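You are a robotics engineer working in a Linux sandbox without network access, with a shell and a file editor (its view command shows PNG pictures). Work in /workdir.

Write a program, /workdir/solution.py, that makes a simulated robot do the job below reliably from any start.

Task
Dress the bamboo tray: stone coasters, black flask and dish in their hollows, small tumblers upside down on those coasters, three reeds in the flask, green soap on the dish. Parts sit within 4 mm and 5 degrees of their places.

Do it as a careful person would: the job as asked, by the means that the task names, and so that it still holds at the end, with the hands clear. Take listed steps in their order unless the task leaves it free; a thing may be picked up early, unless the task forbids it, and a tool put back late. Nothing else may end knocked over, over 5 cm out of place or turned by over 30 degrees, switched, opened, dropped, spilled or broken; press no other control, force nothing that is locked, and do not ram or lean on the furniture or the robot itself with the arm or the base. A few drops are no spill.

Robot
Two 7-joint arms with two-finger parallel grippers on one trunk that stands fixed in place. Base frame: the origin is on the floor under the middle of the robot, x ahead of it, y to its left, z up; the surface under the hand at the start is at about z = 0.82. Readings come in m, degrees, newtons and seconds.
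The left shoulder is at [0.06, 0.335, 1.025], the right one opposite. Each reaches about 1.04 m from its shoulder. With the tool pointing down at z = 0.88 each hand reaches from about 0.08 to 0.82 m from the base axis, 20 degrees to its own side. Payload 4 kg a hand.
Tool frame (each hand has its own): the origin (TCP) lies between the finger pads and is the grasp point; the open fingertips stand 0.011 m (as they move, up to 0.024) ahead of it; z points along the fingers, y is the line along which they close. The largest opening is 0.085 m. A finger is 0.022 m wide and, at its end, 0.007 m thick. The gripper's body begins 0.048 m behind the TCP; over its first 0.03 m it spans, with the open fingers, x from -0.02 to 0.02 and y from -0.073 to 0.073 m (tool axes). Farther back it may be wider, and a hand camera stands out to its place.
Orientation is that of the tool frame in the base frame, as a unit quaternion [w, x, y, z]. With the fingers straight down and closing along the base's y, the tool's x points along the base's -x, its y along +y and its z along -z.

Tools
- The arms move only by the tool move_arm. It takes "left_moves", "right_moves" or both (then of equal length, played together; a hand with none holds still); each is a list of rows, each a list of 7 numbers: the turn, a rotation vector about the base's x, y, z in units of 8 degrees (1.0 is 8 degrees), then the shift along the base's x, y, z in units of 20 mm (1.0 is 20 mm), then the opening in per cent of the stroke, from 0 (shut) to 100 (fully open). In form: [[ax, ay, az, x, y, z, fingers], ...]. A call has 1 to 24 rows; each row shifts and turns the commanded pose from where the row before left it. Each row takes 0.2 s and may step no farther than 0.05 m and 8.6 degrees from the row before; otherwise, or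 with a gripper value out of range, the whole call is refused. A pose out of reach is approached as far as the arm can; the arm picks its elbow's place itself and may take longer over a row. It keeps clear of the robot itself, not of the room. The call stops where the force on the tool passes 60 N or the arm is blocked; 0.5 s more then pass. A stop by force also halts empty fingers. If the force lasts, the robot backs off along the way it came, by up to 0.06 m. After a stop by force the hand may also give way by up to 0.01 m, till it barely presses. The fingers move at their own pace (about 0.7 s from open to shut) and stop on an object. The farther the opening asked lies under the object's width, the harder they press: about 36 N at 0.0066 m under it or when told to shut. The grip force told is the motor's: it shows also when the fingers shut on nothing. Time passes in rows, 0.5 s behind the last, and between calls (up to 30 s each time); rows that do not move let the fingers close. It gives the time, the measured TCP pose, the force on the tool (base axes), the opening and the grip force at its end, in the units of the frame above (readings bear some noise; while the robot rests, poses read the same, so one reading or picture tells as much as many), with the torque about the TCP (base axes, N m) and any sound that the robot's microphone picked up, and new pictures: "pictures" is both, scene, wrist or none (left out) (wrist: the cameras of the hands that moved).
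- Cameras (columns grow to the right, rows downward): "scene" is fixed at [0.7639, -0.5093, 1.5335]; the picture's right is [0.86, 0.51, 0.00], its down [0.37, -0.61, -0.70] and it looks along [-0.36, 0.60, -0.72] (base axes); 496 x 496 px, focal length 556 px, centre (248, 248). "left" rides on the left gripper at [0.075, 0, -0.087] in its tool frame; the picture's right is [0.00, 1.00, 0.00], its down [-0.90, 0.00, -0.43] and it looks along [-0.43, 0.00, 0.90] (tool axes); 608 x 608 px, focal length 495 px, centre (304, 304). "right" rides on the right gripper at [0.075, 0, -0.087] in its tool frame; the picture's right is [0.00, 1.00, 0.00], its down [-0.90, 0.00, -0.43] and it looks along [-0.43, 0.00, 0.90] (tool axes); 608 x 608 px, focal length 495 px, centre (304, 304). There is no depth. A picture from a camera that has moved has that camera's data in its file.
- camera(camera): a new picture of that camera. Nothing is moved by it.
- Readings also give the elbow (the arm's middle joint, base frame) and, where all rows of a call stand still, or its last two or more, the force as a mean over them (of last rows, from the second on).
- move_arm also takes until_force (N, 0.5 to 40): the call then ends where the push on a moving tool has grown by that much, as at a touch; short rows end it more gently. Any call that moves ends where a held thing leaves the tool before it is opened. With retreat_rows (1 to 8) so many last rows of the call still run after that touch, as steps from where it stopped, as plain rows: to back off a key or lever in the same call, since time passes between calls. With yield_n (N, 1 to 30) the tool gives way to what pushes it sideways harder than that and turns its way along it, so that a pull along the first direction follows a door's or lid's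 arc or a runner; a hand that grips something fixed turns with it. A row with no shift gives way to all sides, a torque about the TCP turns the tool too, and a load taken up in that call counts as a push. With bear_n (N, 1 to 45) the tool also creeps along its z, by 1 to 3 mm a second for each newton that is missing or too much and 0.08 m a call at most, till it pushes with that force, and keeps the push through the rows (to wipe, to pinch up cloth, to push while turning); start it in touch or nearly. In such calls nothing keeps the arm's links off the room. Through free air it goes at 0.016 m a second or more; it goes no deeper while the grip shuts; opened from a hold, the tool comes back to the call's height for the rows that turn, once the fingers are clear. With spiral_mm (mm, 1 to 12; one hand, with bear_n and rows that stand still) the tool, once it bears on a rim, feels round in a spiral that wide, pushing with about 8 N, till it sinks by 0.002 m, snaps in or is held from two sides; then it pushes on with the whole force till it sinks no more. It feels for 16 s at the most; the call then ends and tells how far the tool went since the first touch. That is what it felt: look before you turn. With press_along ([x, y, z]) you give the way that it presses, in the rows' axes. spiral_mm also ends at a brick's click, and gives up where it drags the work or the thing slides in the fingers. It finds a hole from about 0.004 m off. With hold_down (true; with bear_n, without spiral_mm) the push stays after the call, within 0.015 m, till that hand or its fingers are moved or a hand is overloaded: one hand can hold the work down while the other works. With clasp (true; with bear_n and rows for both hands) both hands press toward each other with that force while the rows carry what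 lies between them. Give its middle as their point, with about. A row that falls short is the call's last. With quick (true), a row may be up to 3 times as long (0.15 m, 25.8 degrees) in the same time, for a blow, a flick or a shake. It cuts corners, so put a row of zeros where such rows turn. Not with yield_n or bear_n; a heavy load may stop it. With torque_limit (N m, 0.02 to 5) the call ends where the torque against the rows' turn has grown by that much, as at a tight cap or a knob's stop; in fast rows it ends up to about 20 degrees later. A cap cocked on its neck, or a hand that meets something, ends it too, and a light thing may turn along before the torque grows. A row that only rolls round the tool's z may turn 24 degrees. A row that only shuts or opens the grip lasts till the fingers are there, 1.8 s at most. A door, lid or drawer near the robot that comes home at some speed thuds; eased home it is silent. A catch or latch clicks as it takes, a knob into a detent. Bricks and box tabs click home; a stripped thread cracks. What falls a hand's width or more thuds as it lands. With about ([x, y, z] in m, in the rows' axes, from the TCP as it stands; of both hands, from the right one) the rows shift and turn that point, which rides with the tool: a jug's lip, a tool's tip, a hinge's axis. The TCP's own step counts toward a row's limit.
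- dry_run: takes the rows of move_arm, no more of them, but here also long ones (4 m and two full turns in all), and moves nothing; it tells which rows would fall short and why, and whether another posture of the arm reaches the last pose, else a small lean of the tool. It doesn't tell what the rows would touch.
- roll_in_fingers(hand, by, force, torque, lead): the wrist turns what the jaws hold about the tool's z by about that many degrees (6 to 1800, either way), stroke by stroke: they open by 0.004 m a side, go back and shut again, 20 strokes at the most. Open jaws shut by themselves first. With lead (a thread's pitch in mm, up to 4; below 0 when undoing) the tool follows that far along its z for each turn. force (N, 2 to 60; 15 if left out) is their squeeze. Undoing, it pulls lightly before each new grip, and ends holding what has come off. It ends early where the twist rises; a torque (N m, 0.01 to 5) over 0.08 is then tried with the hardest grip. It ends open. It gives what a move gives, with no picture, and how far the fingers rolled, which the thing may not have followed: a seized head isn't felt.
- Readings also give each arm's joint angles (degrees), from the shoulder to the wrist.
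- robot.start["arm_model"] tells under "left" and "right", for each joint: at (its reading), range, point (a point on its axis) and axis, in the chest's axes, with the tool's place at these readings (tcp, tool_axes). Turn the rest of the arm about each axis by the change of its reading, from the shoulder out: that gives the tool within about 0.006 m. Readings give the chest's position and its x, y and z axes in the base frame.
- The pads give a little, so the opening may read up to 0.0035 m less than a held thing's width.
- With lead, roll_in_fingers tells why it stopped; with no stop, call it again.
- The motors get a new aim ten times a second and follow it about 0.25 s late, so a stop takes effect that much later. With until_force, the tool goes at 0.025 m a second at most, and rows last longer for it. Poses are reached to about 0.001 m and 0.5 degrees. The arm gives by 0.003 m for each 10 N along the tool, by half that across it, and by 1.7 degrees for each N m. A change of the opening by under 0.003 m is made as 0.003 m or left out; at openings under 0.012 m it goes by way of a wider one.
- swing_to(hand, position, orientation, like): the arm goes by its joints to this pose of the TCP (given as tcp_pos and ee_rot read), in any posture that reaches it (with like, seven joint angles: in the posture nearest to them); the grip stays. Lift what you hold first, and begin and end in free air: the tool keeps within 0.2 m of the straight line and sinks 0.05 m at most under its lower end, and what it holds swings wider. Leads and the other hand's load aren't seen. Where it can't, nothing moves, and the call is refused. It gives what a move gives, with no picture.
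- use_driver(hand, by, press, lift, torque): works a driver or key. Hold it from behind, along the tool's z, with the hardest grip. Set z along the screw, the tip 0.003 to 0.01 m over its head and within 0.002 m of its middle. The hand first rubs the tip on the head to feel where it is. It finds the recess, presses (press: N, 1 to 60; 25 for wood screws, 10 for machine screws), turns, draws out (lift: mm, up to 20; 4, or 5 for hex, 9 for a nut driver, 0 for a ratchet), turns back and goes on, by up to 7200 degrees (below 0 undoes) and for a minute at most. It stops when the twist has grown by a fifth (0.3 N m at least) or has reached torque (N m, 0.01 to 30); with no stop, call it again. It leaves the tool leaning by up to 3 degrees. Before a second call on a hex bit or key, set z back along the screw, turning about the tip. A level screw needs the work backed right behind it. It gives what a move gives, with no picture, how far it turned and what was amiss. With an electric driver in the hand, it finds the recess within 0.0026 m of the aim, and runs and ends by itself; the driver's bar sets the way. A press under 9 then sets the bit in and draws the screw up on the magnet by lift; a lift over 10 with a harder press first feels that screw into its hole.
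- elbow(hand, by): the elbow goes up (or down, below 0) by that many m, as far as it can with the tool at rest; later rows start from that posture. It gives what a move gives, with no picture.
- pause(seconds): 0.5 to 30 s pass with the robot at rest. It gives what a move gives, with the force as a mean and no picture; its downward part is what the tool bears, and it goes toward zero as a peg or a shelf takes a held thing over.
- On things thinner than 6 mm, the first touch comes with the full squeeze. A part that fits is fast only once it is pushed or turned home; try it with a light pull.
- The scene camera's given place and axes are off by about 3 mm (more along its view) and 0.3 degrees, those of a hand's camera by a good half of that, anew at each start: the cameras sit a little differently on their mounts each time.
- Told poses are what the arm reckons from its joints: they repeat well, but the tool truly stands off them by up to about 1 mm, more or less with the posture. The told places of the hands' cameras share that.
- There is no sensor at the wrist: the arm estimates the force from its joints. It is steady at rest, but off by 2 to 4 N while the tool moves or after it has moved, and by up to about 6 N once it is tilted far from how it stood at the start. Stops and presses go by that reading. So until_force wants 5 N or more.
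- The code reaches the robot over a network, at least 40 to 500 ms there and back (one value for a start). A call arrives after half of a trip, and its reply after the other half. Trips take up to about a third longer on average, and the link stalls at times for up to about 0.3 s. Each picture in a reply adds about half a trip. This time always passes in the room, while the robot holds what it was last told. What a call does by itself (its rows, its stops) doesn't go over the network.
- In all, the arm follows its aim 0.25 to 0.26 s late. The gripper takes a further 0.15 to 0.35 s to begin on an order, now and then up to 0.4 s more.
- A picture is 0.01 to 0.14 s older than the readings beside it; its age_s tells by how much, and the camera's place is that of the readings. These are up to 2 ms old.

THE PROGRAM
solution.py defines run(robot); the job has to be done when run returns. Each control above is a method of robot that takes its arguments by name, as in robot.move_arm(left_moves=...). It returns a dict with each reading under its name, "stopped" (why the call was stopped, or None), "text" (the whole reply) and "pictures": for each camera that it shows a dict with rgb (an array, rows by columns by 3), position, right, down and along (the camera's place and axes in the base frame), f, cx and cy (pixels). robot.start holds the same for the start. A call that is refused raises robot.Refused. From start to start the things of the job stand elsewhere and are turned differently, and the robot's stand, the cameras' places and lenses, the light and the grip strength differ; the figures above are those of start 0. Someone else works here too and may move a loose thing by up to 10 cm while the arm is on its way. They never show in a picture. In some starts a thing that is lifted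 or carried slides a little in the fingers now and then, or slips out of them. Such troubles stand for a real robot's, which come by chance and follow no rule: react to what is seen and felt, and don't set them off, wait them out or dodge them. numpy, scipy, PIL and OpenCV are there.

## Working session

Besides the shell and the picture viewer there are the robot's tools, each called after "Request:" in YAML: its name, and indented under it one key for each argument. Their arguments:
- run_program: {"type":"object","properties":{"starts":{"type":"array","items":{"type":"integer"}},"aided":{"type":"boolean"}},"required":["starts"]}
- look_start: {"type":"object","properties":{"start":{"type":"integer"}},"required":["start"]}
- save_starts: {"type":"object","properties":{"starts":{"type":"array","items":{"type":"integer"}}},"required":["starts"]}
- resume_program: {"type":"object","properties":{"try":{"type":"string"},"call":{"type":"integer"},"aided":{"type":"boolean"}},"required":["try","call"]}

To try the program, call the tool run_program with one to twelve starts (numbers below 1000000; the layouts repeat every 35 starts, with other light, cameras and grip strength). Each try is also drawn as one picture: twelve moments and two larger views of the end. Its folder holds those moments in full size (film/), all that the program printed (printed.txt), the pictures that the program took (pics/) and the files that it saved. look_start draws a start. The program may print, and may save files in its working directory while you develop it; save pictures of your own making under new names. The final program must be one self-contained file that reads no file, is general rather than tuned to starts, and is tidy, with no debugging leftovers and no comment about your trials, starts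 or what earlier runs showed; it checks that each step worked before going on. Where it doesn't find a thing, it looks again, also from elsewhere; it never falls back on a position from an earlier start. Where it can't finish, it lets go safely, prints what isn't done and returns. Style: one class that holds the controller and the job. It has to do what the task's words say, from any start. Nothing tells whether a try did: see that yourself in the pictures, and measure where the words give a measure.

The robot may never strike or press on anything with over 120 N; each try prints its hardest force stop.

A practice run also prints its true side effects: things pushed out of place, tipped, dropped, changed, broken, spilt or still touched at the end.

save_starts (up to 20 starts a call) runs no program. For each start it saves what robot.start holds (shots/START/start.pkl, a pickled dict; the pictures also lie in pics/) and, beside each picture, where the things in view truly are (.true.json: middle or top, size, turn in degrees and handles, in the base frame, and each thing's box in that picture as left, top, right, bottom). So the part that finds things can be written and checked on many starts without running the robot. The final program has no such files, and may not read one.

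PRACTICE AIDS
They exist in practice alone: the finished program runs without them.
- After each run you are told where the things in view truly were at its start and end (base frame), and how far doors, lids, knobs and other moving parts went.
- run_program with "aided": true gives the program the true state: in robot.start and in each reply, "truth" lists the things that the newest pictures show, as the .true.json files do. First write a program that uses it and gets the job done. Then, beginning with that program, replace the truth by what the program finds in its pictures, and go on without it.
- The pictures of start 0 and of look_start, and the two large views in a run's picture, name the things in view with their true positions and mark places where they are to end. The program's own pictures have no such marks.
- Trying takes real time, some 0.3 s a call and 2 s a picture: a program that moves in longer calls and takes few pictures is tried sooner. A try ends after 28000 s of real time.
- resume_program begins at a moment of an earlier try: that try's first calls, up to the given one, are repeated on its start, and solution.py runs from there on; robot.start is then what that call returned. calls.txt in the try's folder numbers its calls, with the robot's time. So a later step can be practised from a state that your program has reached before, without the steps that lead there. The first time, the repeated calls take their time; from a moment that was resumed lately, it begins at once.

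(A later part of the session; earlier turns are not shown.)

```bash
cd /workdir/dev && cat p3_motion.py
```

```text
    def known(self):
        return [thing for thing in self.things if thing.is_known]

    def relocate(self, thing, pose):
        """Notes a thing's new pose; what it bears goes with it."""
        change = pose @ inverse(thing.pose)
        thing.pose = pose
        for other in self.things:
            if other.base is thing:
                self.relocate(other, change @ other.pose)

    def bases(self, thing):
        """The thing and all that it stands on."""
        return [] if thing is None else [thing] + self.bases(thing.base)

    # ------------------------------------------------------------ moving

    def note(self, reply):
        self.readings = reply
        self.tools = {hand: self.told_tool(hand) for hand in SIDES}
        for hand, grip in self.grips.items():
            self.relocate(grip.thing, self.tools[hand] @ grip.pose)

    def play(self, hand, rows, **options):
        """Sends rows of turn and shift with the hand's opening; tells whether all of them ran."""
        fingers = float(np.clip(100 * self.openings[hand] / STROKE, 0, 100))
        for first in range(0, len(rows), 24):
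            moves = [[*map(float, row), fingers] for row in rows[first:first + 24]]
            self.note(self.robot.move_arm(**{hand + "_moves": moves}, **options))
            if self.readings["stopped"]:
                return False
        return True

    def move(self, hand, *poses, pace=0.03, **options):
        """Moves a tool straight through poses at a pace per row; tells whether it got there."""
        rows = []
        for start, end in zip((self.tools[hand], *poses), poses):
            twist = twist_between(start, end)
            count = 1 + int(max(length(twist[:3]) / pace, np.degrees(length(twist[3:])) / 7))
            rows += [np.r_[np.degrees(twist[3:]) / 8, twist[:3] / 0.02] / count] * count
        if not self.play(hand, rows + [np.zeros(6)], **options):
            return False
        miss = twist_between(self.tools[hand], poses[-1])
        return length(miss[:3]) < 0.004 and np.degrees(length(miss[3:])) < 2

    def shift(self, hand, step, **options):
        return self.move(hand, frame(step) @ self.tools[hand], **options)

    def feel(self, hand, pose, pace=0.0015):
        """Moves a tool slowly and stops at a touch; tells whether the way was free."""
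        return self.move(hand, pose, pace=pace, until_force=6)

    def set_fingers(self, hand, opening):
        self.openings[hand] = opening
        self.play(hand, [np.zeros(6)] * 5)

    def is_gripping(self, hand, width):
        """Whether the shut fingers stand on something about as wide as this."""
        return (max(width - 0.008, 0.002) < self.readings[hand + "_gripper_width"] < width + 0.004
                and self.readings[hand + "_finger_force"] > 5)

    def look(self, hand):
        self.play(hand, [np.zeros(6)], pictures="wrist")
        return self.view(hand)

    def follow_route(self, hand, goal):
        route = self.route(hand, goal)
        return route is not None and self.move(hand, *route)

    def travel(self, hand, goal):
        """Takes a tool to a pose by a clear way, setting the arm's posture right if need be; tells whether it did."""
        if self.follow_route(hand, goal) and (hand in self.grips or not self.is_wound(hand)):
            return True
        if not self.readings["stopped"]:
            self.unwind(hand)
        return not self.readings["stopped"] and self.follow_route(hand, goal)

    def is_wound(self, hand):
        """Whether an upper arm has come to lean backward, which drives the first joint toward its end."""
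        return self.readings[hand + "_joint angles"][1] < min(self.posture(hand, self.tools[hand])[1], 0) - 12

    def unwind(self, hand):
        """Raises a hand and gives its arm the posture that the plans reckon with."""
        if not self.follow_route(hand, ready(hand)) and not self.readings["stopped"]:
            self.shift(hand, (ready(hand) - self.tools[hand])[2, 3] * UP)
        if not self.readings["stopped"] and self.tools[hand][2, 3] > 1.1:
            self.swing(hand, ready(hand))

    def swing(self, hand, goal):
        """Takes a tool to a pose high up by the arm's joints, elbow up, if the robot finds a way."""
        side, quaternion = SIDES[hand], np.roll(Rotation.from_matrix(goal[:3, :3]).as_quat(), 1)
        joints = np.multiply(self.posture(hand, goal)[:7], (-side, 1, 1, 1, side, 1, side))
        with suppress(self.robot.Refused):
            self.note(self.robot.swing_to(hand=hand, position=goal[:3, 3].tolist(), orientation=quaternion.tolist(),
                                          like=joints.tolist()))

    def park(self, hand):
        return length((self.tools[hand] - parked(hand))[:3, 3]) < 0.02 or self.travel(hand, parked(hand))

    # ------------------------------------------------------------ planning

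    @staticmethod
    def posture(hand, tools):
        """The joint angles for tool poses with the elbow straight up, then the wrist's span and its level part."""
        forward = tools[..., :3, 2]
        wrist = tools[..., :3, 3] - WRIST * forward - shoulder(hand)
        span, hinge = length(wrist)[..., None], unit(np.cross(UP, wrist))
        foot = (UPPER_ARM ** 2 - FOREARM ** 2 + span ** 2) / (2 * span)
        elbow = foot * unit(wrist) + np.sqrt(np.maximum(UPPER_ARM ** 2 - foot ** 2, 0)) * np.cross(unit(wrist), hinge)
        forearm = unit(wrist - elbow)
        bend = unit(np.cross(forearm, forward))
        heading = np.degrees(np.arctan2(wrist[..., 1], wrist[..., 0]))
        return np.stack([heading, angle(UP, elbow, hinge), 0 * heading, angle(elbow, forearm),
                         angle(hinge, bend, forearm), angle(forearm, forward),
                         angle(bend, -tools[..., :3, 1], forward), span[..., 0], length(wrist[..., :2])], -1)

    def strain(self, hand, tools):
        """How awkward tool poses are for an arm; at least BLOCKED where they are out of reach."""
        values, (least, low, high, most) = self.posture(hand, tools), POSTURE_BOUNDS.T
        excess = np.maximum(np.maximum((low - values) / (low - least), (values - high) / (most - high)), 0)
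        return np.where(excess < 1, excess ** 2 + 4 * excess ** 16, BLOCKED * excess).sum(-1)

    def crowding(self, tools, spheres, margin, extra=(), skipped=None, beneath=()):
        """How close a tool's spheres come to things at some poses; at least BLOCKED where they touch one."""
        points, radii = carried(tools, spheres[:, :3]), spheres[:, 3]

        def gaps(body):
            return (distance(body, points) - radii).min(-1)

        bodies = [(solid(frame(), (9, 9, COUNTER)), 0), *((body, 6) for body in extra)]
        bodies += [(self.body(thing, margin=0.0015 * (thing.kind == "reed")), 6 * (thing not in beneath))
                   for thing in self.known() if thing is not skipped and not self.holder(thing)]
        cost = sum(np.clip(1 - gaps(zone) / 0.01, 0, 3) for zone in self.unseen_zones)
        for body, weight in bodies:
            gap = gaps(body)
            cost = cost + np.where(gap < 0.0008, BLOCKED * (1.1 - 100 * gap), weight * np.exp(-np.abs(gap) / margin))
        return cost

    def spheres(self, hand):
        """Middles and radii of spheres that fill a hand and what it holds."""
        spheres = hand_spheres(max(self.readings[hand + "_gripper_width"], self.openings[hand]))
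        if hand not in self.grips:
            return spheres
        grip = self.grips[hand]
        half, radius = grip.thing.shape.half, min(*grip.thing.shape.half, 0.012)
        filling = product(*(np.linspace(radius - size, size - radius, int(size / radius + 0.9)) for size in half))
        filling = carried(grip.pose, np.add(list(filling), half[2] * UP))
        return np.vstack([spheres, np.c_[filling, np.full(len(filling), radius)]])

    def route(self, hand, goal):
        """The corners of a short way to a pose, or None. It is in reach and clear, or no worse than its start."""
        start, other, spheres = self.tools[hand], self.other(hand), self.spheres(hand)
        other_hand = hand_solids(self.tools[other], self.readings[other + "_gripper_width"])
        most_strain = max(1.1 * BLOCKED, 1.01 * self.strain(hand, start))
        most_crowding = max(BLOCKED, 1.01 * self.crowding(start, spheres, 0.01, other_hand))
        aside, options = unit(np.cross(UP, goal[:3, 3] - start[:3, 3])), []

        def lifted(tool):
            inward = unit((shoulder(hand) - tool[:3, 3]) * (1, 1, 0))
            ways = [(0, 0), (0.06, 1), (0.12, 1), *product((0.04, 0.08, 0.13, 0.2), (0, 0.45))]
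            steps = [rise * (UP + slant * inward) for rise, slant in ways] + [0.05 * (UP - 2 * tool[:3, 2])]
            return [frame(step) @ tool for step in steps]

        for first, last in product(lifted(start), lifted(goal)):
            halfway = twisted(first, twist_between(first, last) / 2)
            for middle in [ready(hand)] + [frame(detour * aside) @ halfway for detour in (0, 0.1, -0.1, 0.2, -0.2)]:
                corners = np.array([start, first, middle, last, goal])
                options.append((length(np.diff(corners[:, :3, 3], axis=0)).sum(), corners))
        best, least = None, np.inf
        for way, corners in sorted(options, key=lambda option: option[0]):
            if way > least:
                break
            tools = np.vstack([way_between(*leg) for leg in zip(corners, corners[1:], (4, 16, 16, 4))])
            strain = self.strain(hand, tools).max()
            if strain < most_strain and way + 0.05 * strain < least:
                crowding = self.crowding(tools, spheres, 0.01, other_hand)
                cost = way + 0.05 * strain + 0.3 * crowding[3:-4].max()
                if crowding.max() < most_crowding and cost < least:
                    best, least = corners, cost
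        if best is None:
            return None
        return [end for start, end in zip(best, best[1:]) if not np.allclose(start, end)] or [goal]

    @staticmethod
    def other(hand):
        return "right" if hand == "left" else "left"

    @staticmethod
    def stance(thing, pose):
        """A frame in the middle of a thing whose z is most nearly up, and the half sizes along its axes."""
        axes, half = pose[:3, :3], thing.shape.half
        upward = int(np.argmax(np.abs(axes[2])))
        order = np.roll([0, 1, 2], 2 - upward)
        up, along = axes[:, upward] * np.sign(axes[2, upward]), axes[:, order[0]]
        if thing.shape.is_round and upward != 2:
            along, order = axes[:, 2], [2, 0, 1]
            up = unit(UP - along * along[2])
        return frame(carried(pose, half[2] * UP), np.c_[along, np.cross(up, along), up]), half[order]

    def grasps(self, thing, pose):
        """Ways to take a thing from above, each with the thing's pose and the pads' middle in the tool's frame."""
        stance, half = self.stance(thing, pose)
        is_standing = abs(pose[2, 2]) > 0.7
        depth = thing.shape.grip if is_standing else min(2 * half[2] - 0.0003, half[2] + 0.011, 0.036)
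        ways = product(range(0, 360, 15), [0]) if thing.shape.is_round and is_standing else product(
            range(0, 360, 90), (0, 0.25, -0.25, 0.5, -0.5, 0.75, -0.75))
        grasps = []
        for (heading, shift), lean in product(ways, LEANS):
            along, width = 2 * half[:2][::1 if heading % 180 == 0 else -1]
            if width < 0.078:
                tool = pointing((0, 0, 0), 0, lean)
                pad = carried(tool, PAD + (0, 0, fingertip(width)))
                touch = pad[pad[:, 2] < pad[:, 2].min() + depth].mean(0)
                cost = 3 * shift ** 2
                if thing.kind in ("tumbler", "flask") and is_standing:
                    # Pads that end off a tall thing's middle would push it over as they part from it.
                    touch[0] = pad[pad[:, 2] < pad[:, 2].min() + 0.003, 0].mean()
                    cost = (lean / 20) ** 2 + 12 * shift ** 2
                offset = frame((shift * along / 2 - touch[0], 0, half[2] - depth - pad[:, 2].min()))
                held = inverse(stance @ turn("z", heading) @ offset @ tool) @ pose
                if thing.kind in ("reed", "flask"):
                    # Seen end on, a tall thing hides its foot from the camera, and so how it leans in the fingers.
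                    eye = (inverse(held) @ MOUNT)[:2, 3]
                    flank = length(np.maximum(np.abs(eye) - thing.shape.half[:2], 0)) * thing.shape.half[2]
                    cost += 8 * np.exp(-(flank / 0.0005) ** 2)
                grasps.append(Record(thing=thing, width=width, pose=held, pivot=touch @ tool[:3, :3], cost=cost,
                                     misses=0))
        return grasps

    def cruise(self, thing, pose):
        """How far above a pose a thing, or the hand that comes for it, is clear of all that is low."""
        stance, half = self.stance(thing, pose)
        return max(CRUISE - (stance[2, 3] - half[2]), 0.02)

    def difficulty(self, hand, grasps, poses, gap, rise, beneath):
        """For each grasp and each pose of its thing, how awkward and how tight it is with the fingers ajar."""
        tools = np.array(poses) @ inverse(np.array([grasp.pose for grasp in grasps]))[:, None]
        lean = np.degrees(np.arctan2(tools[..., 2, 0], -tools[..., 2, 2]))
        cost = self.strain(hand, tools) + self.strain(hand, raised(tools, rise)) + ((lean - 20) / 30) ** 2
        cost[(np.abs(tools[..., 2, 1]) > 0.25) | (np.abs(lean - 25) > 55)] = BLOCKED
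        widths = np.array([grasp.width for grasp in grasps])
        for width in set(widths):
            chosen = (cost < BLOCKED) & (widths == width)[:, None]
            if chosen.any():
                cost[chosen] += self.crowding(tools[chosen], hand_spheres(min(width + gap, STROKE)), 0.004,
                                              skipped=grasps[0].thing, beneath=beneath)
        return cost

    def take_costs(self, hand, thing, grasps):
        rise = max(CRUISE - self.stance(thing, thing.pose)[0][2, 3], self.cruise(thing, thing.pose))
        costs = self.difficulty(hand, grasps, [thing.pose], TAKE_GAP, rise, self.bases(thing.base))[:, 0]
        for missed in (grasp for missed_hand, grasp in thing.misses if missed_hand == hand):
            costs += [1 + 2 * (np.linalg.norm(grasp.pose - missed.pose) < 0.6) for grasp in grasps]
        return costs + [grasp.cost for grasp in grasps]

    def put_costs(self, hand, grasps, seat):
        """For each grasp, the cost of the best way to put its thing on a seat, and the thing's spin there."""
        thing = grasps[0].thing
        spins = np.arange(0, 360, max(thing.shape.repeat, 15))
        poses = [self.seat_pose(seat, spin, 0.001) for spin in spins]
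        costs = self.difficulty(hand, grasps, poses, PUT_GAP, self.cruise(thing, poses[0]), self.bases(seat.base))
        return costs.min(1), spins[costs.argmin(1)]

    @staticmethod
    def seat_pose(seat, spin=0.0, rise=0.0):
        """A thing's pose on a seat, spun about its axis and drawn out of the seat."""
        pose = seat.pose if seat.base is None else seat.base.pose @ seat.pose
        outward = pose[:3, 2] if pose[2, 2] > 0.7 else UP
        return frame(rise * outward) @ pose @ turn("z", spin)

    def is_wrong_way_up(self, thing):
        return thing.pose[:3, 2] @ self.seat_pose(thing.seat)[:3, 2] < -0.7

    def plan_pass(self, giver, grasp):
        """The cost of the best handover that turns a thing over, the giver's pose for it and the taker's grasp."""
        taker, thing = self.other(giver), grasp.thing
        regrasps = self.grasps(thing, self.seat_pose(thing.seat))
        offsets = grasp.pose @ inverse(np.array([regrasp.pose for regrasp in regrasps]))
        costs = self.put_costs(taker, regrasps, thing.seat)[0]
        for index, regrasp in enumerate(regrasps):
            points = hand_spheres(regrasp.width + TAKE_GAP)
            gap = min((distance(body, carried(offsets[index], points[:, :3])) - points[:, 3]).min()
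                      for body in hand_solids(np.eye(4), grasp.width + PUT_GAP))
            costs[index] += regrasp.cost if gap > 0.002 else BLOCKED
        sideways = turn("x", -90 * SIDES[giver]) @ pointing((0, 0, 0), 0, 20)
        meetings = np.array([frame((x, y, z)) @ turn("z", yaw) @ sideways
                             for x, y, z, yaw in product((0.5, 0.56), (-0.06, 0, 0.06), (1.09, 1.13), (-15, 0, 15))])
        tools = meetings[:, None] @ offsets
        costs = costs + self.strain(giver, meetings)[:, None] + self.strain(taker, tools)
        costs += 4 * (1 - np.abs(tools[..., 2, 1])) + 2 * (tools[..., 0, 0] < 0)
        meeting, index = np.unravel_index(costs.argmin(), costs.shape)
        return costs.min(), meetings[meeting], regrasps[index]

    def plan_take(self, thing):
        """The cost of the best way to take a thing for its seat, the hand and the grasp.

        A grasp that doesn't lead to the seat is a last resort: the thing is then set down on the way.
        """
        grasps, plans = self.grasps(thing, thing.pose), [(BLOCKED, None, None)]
        for hand in SIDES:
            costs = self.take_costs(hand, thing, grasps)
            usable, costs = [grasp for grasp, cost in zip(grasps, costs) if cost < BLOCKED], costs[costs < BLOCKED]
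            if usable:
                onward = (self.plan_pass(hand, usable[costs.argmin()])[0] if self.is_wrong_way_up(thing)
                          else self.put_costs(hand, usable, thing.seat)[0])
                costs = costs + np.minimum(onward, DETOUR)
                plans.append((costs.min(), hand, usable[costs.argmin()]))
        return min(plans, key=lambda plan: plan[0])

    def rest_poses(self, thing, level=0.0):
        """The ways in which a thing can stay on a level above the counter, each over the origin."""
        poses = []
        for rest in thing.shape.rests[thing.kind == "reed":]:
            stance, half = self.stance(thing, rest)
            poses.append(frame((COUNTER + level + half[2]) * UP - stance[:3, 3]) @ rest)
        return poses

    def spare_seat(self, hand):
        """The free place from which the thing in a hand is best taken anew, or None."""
        grip = self.grips[hand]
        thing, held = grip.thing, grip.thing.pose
        others = [self.body(other) for other in self.known() if other is not thing]
        seats = [Record(base=None, pose=frame((*spot, 0)) @ turn("z", yaw) @ rest, depth=0.0)
                 for spot, yaw, rest in product(self.spots, range(0, 360, 30), self.rest_poses(thing))
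                 if (yaw < thing.shape.repeat or rest[2, 2] ** 2 < 0.5)
                 and all(distance(body, np.r_[spot, COUNTER]) > length(thing.shape.half) for body in others)]
        seats += [thing.home] if thing.home else []
        best, least = None, BLOCKED
        for cost, seat in sorted(((self.put_costs(hand, [grip], seat)[0][0], seat) for seat in seats),
                                 key=lambda option: option[0])[:40]:
            if cost < least:
                thing.pose = self.seat_pose(seat)
                cost += min(self.plan_take(thing)[0], 2 * DETOUR)
            if cost < least:
                best, least = seat, cost
        thing.pose = held
        return best
```

```bash
cd /workdir/dev && cat p4_job.py
```

```text
    # ------------------------------------------------------------ finding things

    def add(self, kind, home=None):
        """Notes a thing of the job; one with a home is taken to stand there.

        is_known: its pose is roughly known. is_sure: nothing speaks against that pose.
        is_level: its height and lean follow from what it rests on. is_handled: it may have fallen.
        misses: the hands and grasps that have failed to take it where it is now.
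        """
        thing = Record(number=len(self.things), kind=kind, shape=SHAPES[kind], pose=np.eye(4), base=None, home=home,
                       seat=None, is_known=False, is_sure=False, is_level=True, is_handled=False, misses=[])
        self.things.append(thing)
        if home:
            self.note_seated(thing, home)
        return thing

    def note_seated(self, thing, seat, spin=0.0):
        self.relocate(thing, self.seat_pose(seat, spin))
        thing.base, thing.is_known, thing.is_sure, thing.is_level = seat.base, True, True, True

    @staticmethod
    def seat_on(base, pose, depth=0.0, needs=None):
        """A seat at a pose on a base's top, sunk into it by a depth. It may need another thing in its place first."""
        return Record(base=base, pose=frame(2 * base.shape.half[2] * UP) @ pose @ frame(-depth * UP), depth=depth,
                      needs=needs)

    def scan(self, heading=0):
        """Pictures of the whole counter, taken with both hands."""
        views = []
        for hand, side in SIDES.items():
            for x, y in ((0.44, 0.39), (0.44, 0.13), (0.6, 0.13), (0.6, 0.39)):
                if self.travel(hand, pointing((x, side * y, 1.16), side * heading, 28)):
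                    views.append(self.look(hand))
            self.park(hand)
        return views

    def survey(self):
        """Finds the things on the counter; tells whether the tray is among them."""
        views = [self.view(hand) for hand in SIDES]
        for hand, side in SIDES.items():
            self.swing(hand, pointing((0.44, side * 0.39, 1.16), 0, 28))
        views += self.scan()
        for hand in SIDES:
            self.calibrate(hand, [view for view in views if view.hand == hand])
        for kind in ("tray", "stand", "coaster", "coaster", "flask", "dish", "soap", "tumbler", "tumbler"):
            self.search(self.add(kind), views, *WORKSPACE)
        tray, stand, *loose = self.things
        if not self.locate(tray):
            return False
        x, y = tray.pose[:2, 3]
        self.unseen_zones = [solid(frame((x + 0.5 + behind, y, COUNTER)), (0.5, 2, height))
                             for behind, height in ((0.06, 0.08), (0.125, 0.2), (0.2, 1))]
        self.locate(stand)
        for x in STAND_HOLES:
            self.add("reed", self.seat_on(stand, frame((x, 0, 0)), STAND_DEPTH))
        self.spots = [thing.pose[:2, 3] for thing in loose if self.locate(thing)]
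        return True

    def search(self, thing, views, low, high):
        """Looks for a thing in the views, between two corners of the counter; tells whether it was found.

        One that has been handled may also lie on its side, on the tray or against something.
        """
        others = [other for other in self.known() if thing not in self.bases(other)]
        thing.is_known, thing.base, found = False, None, []
        for level in (0, 0.014, 0.024) if thing.is_handled else (0,):
            masks = [self.body(other) for other in others if self.body(other).half[2] * 2 > level + 0.002]
            for rest in self.rest_poses(thing, level)[:None if thing.is_handled else 1]:
                for guess in self.sightings(thing, rest, views, low, high, masks):
                    found += self.try_out(thing, guess, views, others, level > 0)
        if found:
            _, pose, thing.is_level = max(found, key=lambda sighting: sighting[0])
            is_reversed = thing.shape.repeat == 180 and pose[:3, 0] @ thing.pose[:3, 0] < 0
            self.relocate(thing, pose @ turn("z", 180 * is_reversed))
        thing.is_known = thing.is_sure = bool(found)
        return thing.is_known

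    def try_out(self, thing, guess, views, others, needs_support):
        """The fits near a guess that can be the thing, each with its merit, its pose and whether it is level."""
        def gap(pose):
            inside = carried(pose, (self.scatter[:, :3] * 0.35 + UP) * thing.shape.half)
            return min((distance(self.body(other), inside).min() for other in others), default=1)

        is_near, fits = thing.is_handled and gap(guess) < 0.016, []
        if gap(guess) < (-0.012 if is_near else -0.002) or (needs_support and not is_near):
            return fits
        for lean in (0, 6) if is_near else (0,):
            pose, support = self.fit(thing, views, (2, 2, lean / 2, lean, lean, 2),
                                     frame(self.body(thing, guess).pose[:3, 3]), guess)
            if support > thing.shape.proof - 0.05 and gap(pose) > -0.002 and self.has_tint(thing, pose, views):
                is_usual = pose[2, 2] > 0.9 and not thing.shape.is_clear
                fits.append((support + 0.06 * is_usual - lean / 100, pose, not lean))
        return fits

    def track(self, thing, views):
        """Measures a thing afresh, and first what it stands on; tells whether all are about where they were.

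        What is known to stand on the counter also gauges the height of the hand that looks at it.
        """
        if not self.track_base(thing.base, views):
            return False
        is_gauge = thing.is_level and thing.base is None and thing.kind != "reed" and len(views) == 1
        if thing.kind == "reed" and thing.base is not None:
            mouth = thing.base.pose[2, 3] + 2 * thing.base.shape.half[2] - thing.pose[2, 3]
            pose, support = self.fit_leaning(thing, views, (0.4, 0.4, 0.7, 0.5, 0.5, 0),
                                             frame(carried(thing.pose, mouth * UP)),
                                             product((0, -1.3, 1.3, -2.6, 2.6), repeat=2))
        else:
            lean = 0 if thing.is_level else 2
            pose, support = self.fit(thing, views, (2.5, 2.5, 1.5 if lean or is_gauge else 0.5, lean, lean, 2),
                                     frame(self.body(thing).pose[:3, 3]))
        thing.is_sure = support > thing.shape.proof
        if thing.is_sure and is_gauge:
            self.correct_height(views[0], 0.6 * (thing.pose - pose)[2, 3])
        if thing.is_sure:
            self.relocate(thing, raised(pose, thing.is_level * (thing.pose - pose)[2, 3]))
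        return thing.is_sure

    def track_base(self, base, views):
        """Tracks what a thing stands on. If the fingers mostly hide it, it only goes along with its own base."""
        if base is None:
            return True
        top = carried(base.pose, (self.scatter[:, :3] * (0.5, 0.5, 0) + 2 * UP) * base.shape.half)
        is_hidden = all(self.visible(view, top, view.blockers).mean() < 0.6 for view in views)
        return self.track(base.base if is_hidden and base.base else base, views)

    def correct_height(self, view, error):
        """Takes the hand that gave a view to be so much higher than it was thought to be."""
        error = np.clip(self.height_errors[view.hand] + error, -0.005, 0.005) - self.height_errors[view.hand]
        self.height_errors[view.hand] += error
        view.tool, view.pose = raised(view.tool, error), raised(view.pose, error)
        self.note(self.readings)

    def confirm(self, thing, views):
        """Tells whether the views show a thing about where it was, by its edges and its colour."""
        thing.is_sure = bool(views) and self.track(thing, views) and self.has_tint(thing, thing.pose, views)
        return thing.is_sure

    def look_down(self, point, height, aside=0.0):
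        """A list with the picture of a point that the handier arm takes from above, or an empty one."""
        options = []
        for hand, heading, rise in product(SIDES, (-60, -30, 0, 30, 60), (0, 0.04, 0.08)):
            tool = frame(point) @ turn("z", heading) @ pointing((-0.3 * (height + rise), aside, height + rise), 0, 28)
            cost = self.strain(hand, tool) + self.crowding(tool, hand_spheres(STROKE), 0.01)
            cost += length(self.tools[hand][:3, 3] - point) + abs(heading) / 600 + 5 * rise + 20 * (hand in self.grips)
            options.append((cost, hand, tool))
        cost, hand, tool = min(options, key=lambda option: option[0])
        if hand not in self.grips:
            self.openings[hand] = STROKE
        return [self.look(hand)] if cost < BLOCKED and self.park(self.other(hand)) and self.travel(hand, tool) else []

    def inspect(self, thing):
        """Takes a close look at a thing; tells whether it is there."""
        middle = self.body(thing).pose[:3, 3]
        return self.confirm(thing, self.look_down(middle, max(CRUISE + 0.06 - middle[2], 0.14)))

    def find(self, thing):
        """Looks for a thing: near its last place, then twice all over the counter."""
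        last, thing.misses = np.r_[self.body(thing).pose[:2, 3], COUNTER], []
        seats = [seat for seat in (thing.home, thing.is_handled and thing.seat)
                 if seat and length(self.seat_pose(seat)[:2, 3] - last[:2]) < 0.06]
        for heading in (None, 0, -25):
            thing.is_known = False
            if heading is None:
                views = self.look_down(last, 0.28, 0.05) + self.look_down(last, 0.28, -0.05)
                corners = last[:2] - 0.2, last[:2] + 0.2
            else:
                views, corners = self.scan(heading), WORKSPACE
            for seat in seats:
                self.note_seated(thing, seat)
                if self.confirm(thing, views) and self.inspect(thing):
                    return True
            if views and self.search(thing, views, *corners) and self.inspect(thing):
                return True
        thing.is_known = thing.is_sure = False
        return False

    def locate(self, thing):
        """Makes sure where a thing is, and what it stands on; tells whether that is known now."""
        if thing.base is not None and not self.locate(thing.base):
            return False
        return thing.is_sure or (thing.is_known and self.inspect(thing)) or self.find(thing)

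    def check_grip(self, hand, views):
        """Measures how a thing sits in a hand. An earlier picture helps to tell it from what lies behind."""
        grip, view = self.grips[hand], views[-1]
        if grip.thing.kind == "reed":
            # A reed may be as bright as the tray, but it is never as yellow.
            images, spread = [100 * (view.image[..., [2] * 3] + 8) / (view.image[..., [0] * 3] + 8)], (1, 0.3, 1.5)
        else:
            images, spread = [other.image for other in views[-2:]] * (len(views) > 1), (2.5, 0.5, 2.5)
        views = [view] + [Record(**{**vars(view), "image": image}) for image in images]
        pose, support = self.fit_leaning(grip.thing, views, (*spread, 0.6, 0.8, 0.6), view.tool @ frame(grip.pivot),
                                         product([0], range(-6, 7, 2)))
        if support > grip.thing.shape.proof - 0.1:
            grip.pose = inverse(view.tool) @ pose
            self.relocate(grip.thing, pose)

    def misfit(self, thing):
        """How far a thing is from its seat; under 1 if it sits well."""
        shape, seat = thing.shape, self.seat_pose(thing.seat)
        offset = (self.body(thing).pose - self.body(thing, seat).pose)[:3, 3]
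        yaw = 0 if shape.is_round else 90 - abs(90 - angle(thing.pose[:3, 0], seat[:3, 0]))
        return max(length(offset) / 0.0026, angle(thing.pose[:3, 2], seat[:3, 2]) / 3.5, yaw / 3.5)

    def is_seated(self, thing):
        return thing.is_sure and not self.holder(thing) and self.misfit(thing) < 1

    # ------------------------------------------------------------ handling things

    def pick(self, hand, grasp):
        """Takes a thing and lifts it; tells whether it is in the hand."""
        thing = grasp.thing
        stance, half = self.stance(thing, thing.pose)
        planned, top = stance[:3, 3], stance[2, 3] + half[2]
        pads = carried(thing.pose @ inverse(grasp.pose), PAD + (0, 0, fingertip(grasp.width)))
        low = top + 0.008 - pads[:, 2].min()
        high = low + max(CRUISE - top, 0.03)
        self.openings[hand] = min(grasp.width + TAKE_GAP, STROKE)
        if not self.park(self.other(hand)):
            return False
        for step, rise in ((self.travel, high), (self.move, low)):
            if not step(hand, raised(thing.pose @ inverse(grasp.pose), rise)):
                return False
            if not self.confirm(thing, [self.look(hand)]) or length(self.body(thing).pose[:3, 3] - planned) > 0.008:
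                self.shift(hand, (high - rise) * UP)
                return False
        tool = thing.pose @ inverse(grasp.pose)
        if self.move(hand, raised(tool, low)):
            self.feel(hand, tool, 0.004)
            if length((self.tools[hand] - tool)[:3, 3]) < 0.004:
                self.close(hand, grasp)
        outward = thing.pose[:3, 2] if thing.kind == "reed" and thing.base is not None else UP
        thing.is_sure = hand in self.grips
        if thing.is_sure:
            thing.base, thing.is_handled = None, True
        self.shift(hand, self.cruise(thing, thing.pose) * outward, pace=0.015)
        return self.still_holds(hand)

    def close(self, hand, grasp):
        """Shuts a hand on a thing, and opens it again if it finds something else or nothing."""
        self.set_fingers(hand, grasp.width - grasp.thing.shape.squeeze)
        if self.is_gripping(hand, grasp.width):
            self.grips[hand] = Record(**vars(grasp))
        else:
            self.set_fingers(hand, min(grasp.width + TAKE_GAP, STROKE))

    def release(self, hand):
        self.set_fingers(hand, min(self.grips.pop(hand).width + PUT_GAP, STROKE))

    def still_holds(self, hand):
        """Whether a hand has its thing. One that has slipped out counts as lost."""
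        if hand in self.grips and not self.is_gripping(hand, self.grips[hand].width):
            thing = self.grips.pop(hand).thing
            thing.is_known = thing.is_sure = self.holder(thing) is not None
        return hand in self.grips

    def pass_over(self, giver, meeting, regrasp):
        """Turns the thing in a hand on its side and gives it to the other hand."""
        taker, thing = self.other(giver), regrasp.thing
        if not self.travel(giver, meeting):
            return
        self.check_grip(giver, [self.look(giver)])
        self.openings[taker] = min(regrasp.width + TAKE_GAP + 0.006, STROKE)
        outward = (thing.pose @ inverse(self.seat_pose(thing.seat)))[:3, 2]

        def before(gap):
            return frame(gap * outward) @ thing.pose @ inverse(regrasp.pose)

        for step, gap in ((self.travel, 0.09), (self.move, 0.035)):
            if not (self.still_holds(giver) and step(taker, before(gap))):
                break
            view = self.look(taker)
            view.blockers += hand_solids(self.tools[giver], self.readings[giver + "_gripper_width"])
            pose, support = self.fit(thing, [view], (2, 2, 2, 1.5, 1.5, 1.5), frame(self.body(thing).pose[:3, 3]))
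            if support > thing.shape.proof and self.still_holds(giver):
                self.grips[giver].pose, thing.pose = inverse(self.tools[giver]) @ pose, pose
        else:
            if self.move(taker, before(0.035)) and self.feel(taker, before(0), 0.004):
                self.close(taker, regrasp)
        leaver, way = (giver, -outward) if taker in self.grips else (taker, outward)
        if leaver == giver and self.still_holds(giver):
            self.release(giver)
        self.shift(leaver, 0.08 * way)
        self.park(leaver)

    def put(self, hand, seat):
        """Sets the thing in a hand on a seat, and lets go if it touches down deep enough to be in it.

        After misses it aims a little off, in the direction in which things slide in the fingers.
        """
        grip = self.grips[hand]
        thing, spin, views = grip.thing, self.put_costs(hand, [grip], seat)[1][0], []
        forward = unit((self.seat_pose(seat, spin) @ inverse(grip.pose))[:3, 0] * (1, 1, 0))
        nudge = frame(NUDGES[grip.misses % len(NUDGES)] * forward)
        tolerance = (0.0017 + seat.depth / 10 if seat.depth else 0.005) + 0.0003 * grip.misses
        grip.misses += 1

        def aim(rise):
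            return nudge @ self.seat_pose(seat, spin, rise)

        def above(rise):
            return aim(rise) @ inverse(grip.pose)

        def way_to(rise):
            return (aim(rise) - thing.pose)[:3, 3]

        def measure(is_grip_seen=thing.kind != "reed"):
            views.append(self.look(hand))
            if self.still_holds(hand) and is_grip_seen:
                self.check_grip(hand, views)
            return hand in self.grips and self.track_base(seat.base, views[-1:])

        high, low = self.cruise(thing, self.seat_pose(seat)), seat.depth + 0.008
        if not self.park(self.other(hand)):
            return
        if thing.kind == "reed" and seat.base is not None:
            # A reed's foot shows well against the bare tray in front of the flask, but not against the flask.
            tray = self.things[0].pose
            backdrop = carried(tray, (FLASK_HOLLOW, -0.034 * np.sign(tray[0, 1]), 2 * SHAPES["tray"].half[2]))
            behind = on_level((above(high) @ MOUNT)[:3, 3], aim(high)[:3, 3], backdrop[2])
            if self.travel(hand, frame(backdrop - behind) @ above(high)):
                measure(True)
        if not (self.still_holds(hand) and self.travel(hand, above(high)) and measure()):
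            return
        if self.move(hand, above(low)) and measure() and self.move(hand, above(low)):
            for _ in range(3):
                if length(way_to(low)[:2]) > 0.0005 and self.still_holds(hand):
                    self.shift(hand, way_to(low))
            if self.still_holds(hand):
                self.feel(hand, frame(way_to(-0.007)) @ self.tools[hand])
        if self.still_holds(hand) and -0.0045 < -way_to(0)[2] < tolerance:
            self.release(hand)
            self.note_seated(thing, seat, spin)
            self.shift(hand, max(high - seat.depth, 0.07) * UP, pace=0.015)
            self.confirm(thing, [self.look(hand)])
        elif hand in self.grips:
            self.shift(hand, way_to(high), pace=0.015)

    def set_aside(self, hand):
        """Frees a hand: at a free place if it can, else on whatever is beneath."""
        seat = self.spare_seat(hand)
        for _ in range(3):
            if seat is not None and self.still_holds(hand):
                self.put(hand, seat)
        if self.still_holds(hand):
            thing = self.grips[hand].thing
            stance, half = self.stance(thing, thing.pose)
            self.feel(hand, raised(self.tools[hand], COUNTER + half[2] - stance[2, 3]), 0.004)
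            self.release(hand)
            thing.is_known = thing.is_sure = False
            self.shift(hand, 0.1 * UP)

    # ------------------------------------------------------------ the job

    def advance(self, thing):
        """Takes the next step that brings a thing nearer to its seat; tells whether there was one."""
        hand = self.holder(thing)
        if hand is None:
            _, hand, grasp = self.plan_take(thing)
            if hand is None:
                return False
            thing.misses = [] if self.pick(hand, grasp) else thing.misses + [(hand, grasp)]
        elif self.is_wrong_way_up(thing) and (plan := self.plan_pass(hand, self.grips[hand]))[0] < BLOCKED:
            self.pass_over(hand, *plan[1:])
        elif self.put_costs(hand, [self.grips[hand]], thing.seat)[0][0] < DETOUR:
            self.put(hand, thing.seat)
        else:
            self.set_aside(hand)
        for hand in SIDES:
            self.still_holds(hand)
        return True

    def settle(self, thing):
        """Brings a thing to its seat, whatever becomes of it on the way."""
        for steps_left in range(12, -1, -1):
            if not (self.locate(thing) and self.locate(thing.seat.base)) or self.is_seated(thing):
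                break
            if not (steps_left and self.advance(thing)):
                break
        if self.holder(thing):
            self.set_aside(self.holder(thing))

    def assign(self, kind, seat):
        """Gives a seat to the nearest spare thing of a kind."""
        spare = [thing for thing in self.things if thing.kind == kind and thing.seat is None]
        thing = min(spare, key=lambda thing: length((thing.pose - self.seat_pose(seat))[:3, 3]))
        thing.seat = seat
        return thing

    def parts(self):
        """The parts with their seats, in the order of the task."""
        tray, seat = self.things[0], self.seat_on
        coasters = [self.assign("coaster", seat(tray, frame((x, 0, 0)), TRAY_DEPTH)) for x in COASTER_HOLLOWS]
        flask = self.assign("flask", seat(tray, frame((FLASK_HOLLOW, 0, 0)), TRAY_DEPTH))
        dish = self.assign("dish", seat(tray, frame((DISH_HOLLOW, 0, 0)), TRAY_DEPTH))
        height = 2 * (SHAPES["coaster"].half[2] + SHAPES["tumbler"].half[2]) - TRAY_DEPTH
        tumblers = [self.assign("tumbler", seat(tray, frame((x, 0, height)) @ turn("x", 180), needs=coaster))
                    for x, coaster in zip(COASTER_HOLLOWS, coasters)]
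        reeds = [self.assign("reed", seat(flask, frame((x, 0, 0)) @ turn("y", lean), FLASK_DEPTH, flask))
                 for x, lean in FLASK_HOLES]
        soap = self.assign("soap", seat(dish, np.eye(4), DISH_DEPTH, dish))
        return [*coasters, flask, dish, *tumblers, *reeds, soap]

    def review(self, parts):
        """Looks the tray over; what doesn't seem to sit well is left in doubt. Coasters show by their tumblers."""
        tray = self.things[0]
        views = [view for x in (-0.085, 0.085) for view in self.look_down(carried(tray.pose, (x, 0, 0.05)), 0.22)]
        for thing in parts:
            if views and thing.kind != "coaster" and self.is_seated(thing):
                thing.is_sure = self.confirm(thing, views) and self.misfit(thing) < 1

    def dress(self):
        """Does the job and tells what remains undone."""
        if not self.survey():
            return ["the tray wasn't found"]
        parts = self.parts()
        for _ in range(3):
            for thing in parts:
                if thing.seat.needs is None or self.is_seated(thing.seat.needs):
                    self.settle(thing)
            self.review(parts)
            if all(map(self.is_seated, parts)):
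                break
        return [f"a {thing.kind} isn't seen to be in its place" for thing in parts if not self.is_seated(thing)]

    def work(self):
        """Does the job, and ends with the hands empty and clear."""
        try:
            undone = self.dress()
        except self.robot.Refused as refusal:
            undone = [f"the robot refused a move ({refusal})"]
        with suppress(self.robot.Refused):
            for hand in SIDES:
                if self.still_holds(hand):
                    self.set_aside(hand)
                self.park(hand)
        print("Not done: " + "; ".join(undone) + "." if undone else "The tray is dressed.")


def run(robot):
    TrayDresser(robot).work()
```

```bash
cd /workdir && sed -n 40,70p runs/017_start27/dev.log | cut -c1-260; ls runs/017_start27 runs/017_start27/film
```

```text
 61 170.8    feel True [-0.3  0.5 -0.2] F [0.2, 0.8, -0.4]
 62 173.5    fingers left 51.0 -> 0.0538 18.2 [-0.3, 1.0, 0.4]
 63 176.0 put left 
 65 180.2    fit flask* 0.75 [-0.3  0.1 -0.3] [0.1 0.3 0.1] tilt 0.6 E[0.3 0.  0.1] T1
 67 183.8    fit flask* 0.77 [-0.1 -0.   0.1] [ 0.2  0.1 -0. ] tilt 0.2 E[0.1 0.  0.9] T0
 69 189.8    feel False [0.6 0.4 7.3] F [-1.3, -0.2, 2.1]
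 70 191.9    fingers left 62.0 -> 0.0616 0.1 [-1.0, -0.4, 1.8]
 72 195.2    fit flask 0.78 [ 0.3 -0.4 -0.2] [-0.   0.   0.2] tilt 0.0 E[-0.2 -0.4 -0.2] T0
 72 195.2    misfit flask 0.18
 72 195.2 plan dish left cost 2.1 w 56 at [519.5  -7.5 820. ] az 34 lean 32
 72 195.2 pick left dish
 74 200.0    fit dish 0.75 [0.4 0.4 0.4] [-0.  -0.  -0.3] tilt 0.0 E[ 0.9 -0.1  0.9] T0
 76 203.1    fit dish 0.80 [-0.5 -0.3  0. ] [ 0. -0. -0.] tilt 0.0 E[ 0.4 -0.4  0.5] T0
 78 206.8    feel True [-0.1 -0.2  0.2] F [-0.8, 0.3, 1.6]
 79 209.3    fingers left 44.0 -> 0.0562 23.2 [-0.6, 0.1, 2.0]
 80 209.3 !! TEXT heard: thud
 80 211.8 put left 
 82 216.0    fit dish* 0.77 [-0.3  0.   1. ] [ 0.1 -1.2 -0.2] tilt 1.4 E[-0.3 -0.2 -0.3] T2
 84 219.6    fit dish* 0.78 [ 0.2  0.  -0.2] [-0.1 -0.9 -0.1] tilt 1.0 E[ 0.6 -0.5  0.8] T2
 86 225.2    feel False [ 0.6 -0.1 18.5] F [0.0, -0.1, 2.2]
 87 227.5 !! put ended holding
 87 227.5 put left 
 89 230.1    fit dish* 0.79 [-0.2 -0.   0.2] [ 0.1 -1.5 -0. ] tilt 1.3 E[ 0.3 -0.4  0. ] T3
 91 233.7    fit dish* 0.80 [ 0.1  0.  -0.2] [-0.1 -0.5  0. ] tilt 0.9 E[0.  0.1 0.6] T2
 94 240.4    feel False [ 0.2 -0.1 18.3] F [-1.3, -0.9, 2.8]
 95 242.7 !! put ended holding
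 95 242.7 put left 
 97 245.3    fit dish* 0.80 [ 0.2  0.  -0.1] [ 0.2 -2.1 -0.1] tilt 2.0 E[ 0.5 -0.5 -0. ] T3
 99 249.0    fit dish* 0.75 [-0.1 -0.   0. ] [-0.2 -0.6  0.2] tilt 0.9 E[0.4 0.  0.3] T2
102 255.5    feel False [-0.2 -0.6 18.1] F [0.0, -0.7, 3.6]
103 257.8 !! put ended holding
runs/017_start27:
calls.txt
dev.log
film
film.png
log.pkl
pics
printed.txt
solution.py

runs/017_start27/film:
00_0s.png
01_88s.png
02_147s.png
03_212s.png
04_336s.png
05_521s.png
06_797s.png
07_1044s.png
08_1288s.png
09_1508s.png
10_1855s.png
11_2262s.png
```

```bash
cd /workdir && ls runs/017_start27/pics | head -50 | tr '\n' ' '; sed -n 76,84p runs/017_start27/calls.txt | cut -c1-200; sed -n 1,22p runs/017_start27/dev.log | cut -c1-200
```

```text
000_left.json 000_left.png 000_right.json 000_right.png 000_scene.json 000_scene.png 006_left.json 006_left.png 009_left.json 009_left.png 011_left.json 011_left.png 014_left.json 014_left.png 018_right.json 018_right.png 020_right.json 020_right.png 023_right.json 023_right.png 026_right.json 026_right.png 030_left.json 030_left.png 032_left.json 032_left.png 040_left.json 040_left.png 043_left.json 043_left.png 049_left.json 049_left.png 052_left.json 052_left.png 054_left.json 054_left.png 062_left.json 062_left.png 064_left.json 064_left.png 072_left.json 072_left.png 074_left.json 074_left.png 077_left.json 077_left.png 084_left.json 084_left.png 086_left.json 086_left.png 76 203.1 s move_arm
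77 204.6 s move_arm
78 206.8 s move_arm
79 209.3 s move_arm
80 211.8 s move_arm
81 215.0 s move_arm
82 216.0 s move_arm
83 218.5 s move_arm
84 219.6 s move_arm
 20  53.4 search tray True [735.6  99.9 820. ] tilt 0 E[ 0.6 -0.1 -0. ] T0
 20  53.4 search stand True [435.  606.5 820. ] tilt 0 
 20  53.4 search coaster True [649.5 346.5 820. ] tilt 0 E[1.5 0.5 0.5] T0
 20  53.4 search coaster True [629.4 243.1 820. ] tilt 0 E[1.4 0.1 0.5] T0
 20  53.4 search flask True [635.2 137.8 820. ] tilt 0 E[ 1.2 -0.2 -0. ] T0
 20  53.4 search dish True [519.5  -7.5 820. ] tilt 0 E[ 0.5 -0.5  0.5] T0
 20  53.4 search soap True [ 713.5 -190.   820. ] tilt 0 E[-0.5 -1.   0.5] T0
 20  53.4 search tumbler True [529.6 164.  820. ] tilt 0 E[ 1.6 -0.  -0. ] T0
 20  53.4 search tumbler True [544.  263.5 820. ] tilt 0 E[ 1.   0.5 -0. ] T0
 20  53.4 plan coaster left cost 0.7 w 64 at [629.4 243.1 820. ] az -45 lean 10
 20  53.4 pick left coaster
 22  89.4    fit coaster 0.81 [-1.1 -0.4 -0.9] [ 0. -0.  0.] tilt 0.0 E[ 0.3 -0.3 -0.4] T0
 24  92.7    fit coaster 0.87 [ 0.1  0.  -0.2] [-0.  -0.   0.4] tilt 0.0 E[ 0.4 -0.2  0.3] T0
 26  96.1    feel True [-0.2  0.3  0. ] F [0.1, 0.1, 0.8]
 27  98.6    fingers left 52.0 -> 0.0636 23.2 [0.1, -0.1, 1.3]
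 28 101.1 put left 
 30 105.3    fit coaster* 0.87 [0.1 0.  0.9] [0.2 0.3 0. ] tilt 0.6 E[ 0.4 -0.5  0.1] T0
 32 108.9    fit coaster* 0.82 [ 0.   0.  -0.1] [0.2 0.4 0.1] tilt 0.5 E[-0.2  0.2 -0.4] T0
 34 115.4    feel False [ 0.  -0.4  7.2] F [-0.2, -0.2, 2.0]
 35 117.6    fingers left 72.0 -> 0.0718 0.1 [0.4, -0.1, 1.5]
 37 121.0    fit coaster 0.72 [ 0.2 -0.2 -0. ] [ 0. -0. -0.] tilt 0.0 E[ 0.7 -0.5  0.5] T0
 37 121.0    misfit coaster 0.10
```

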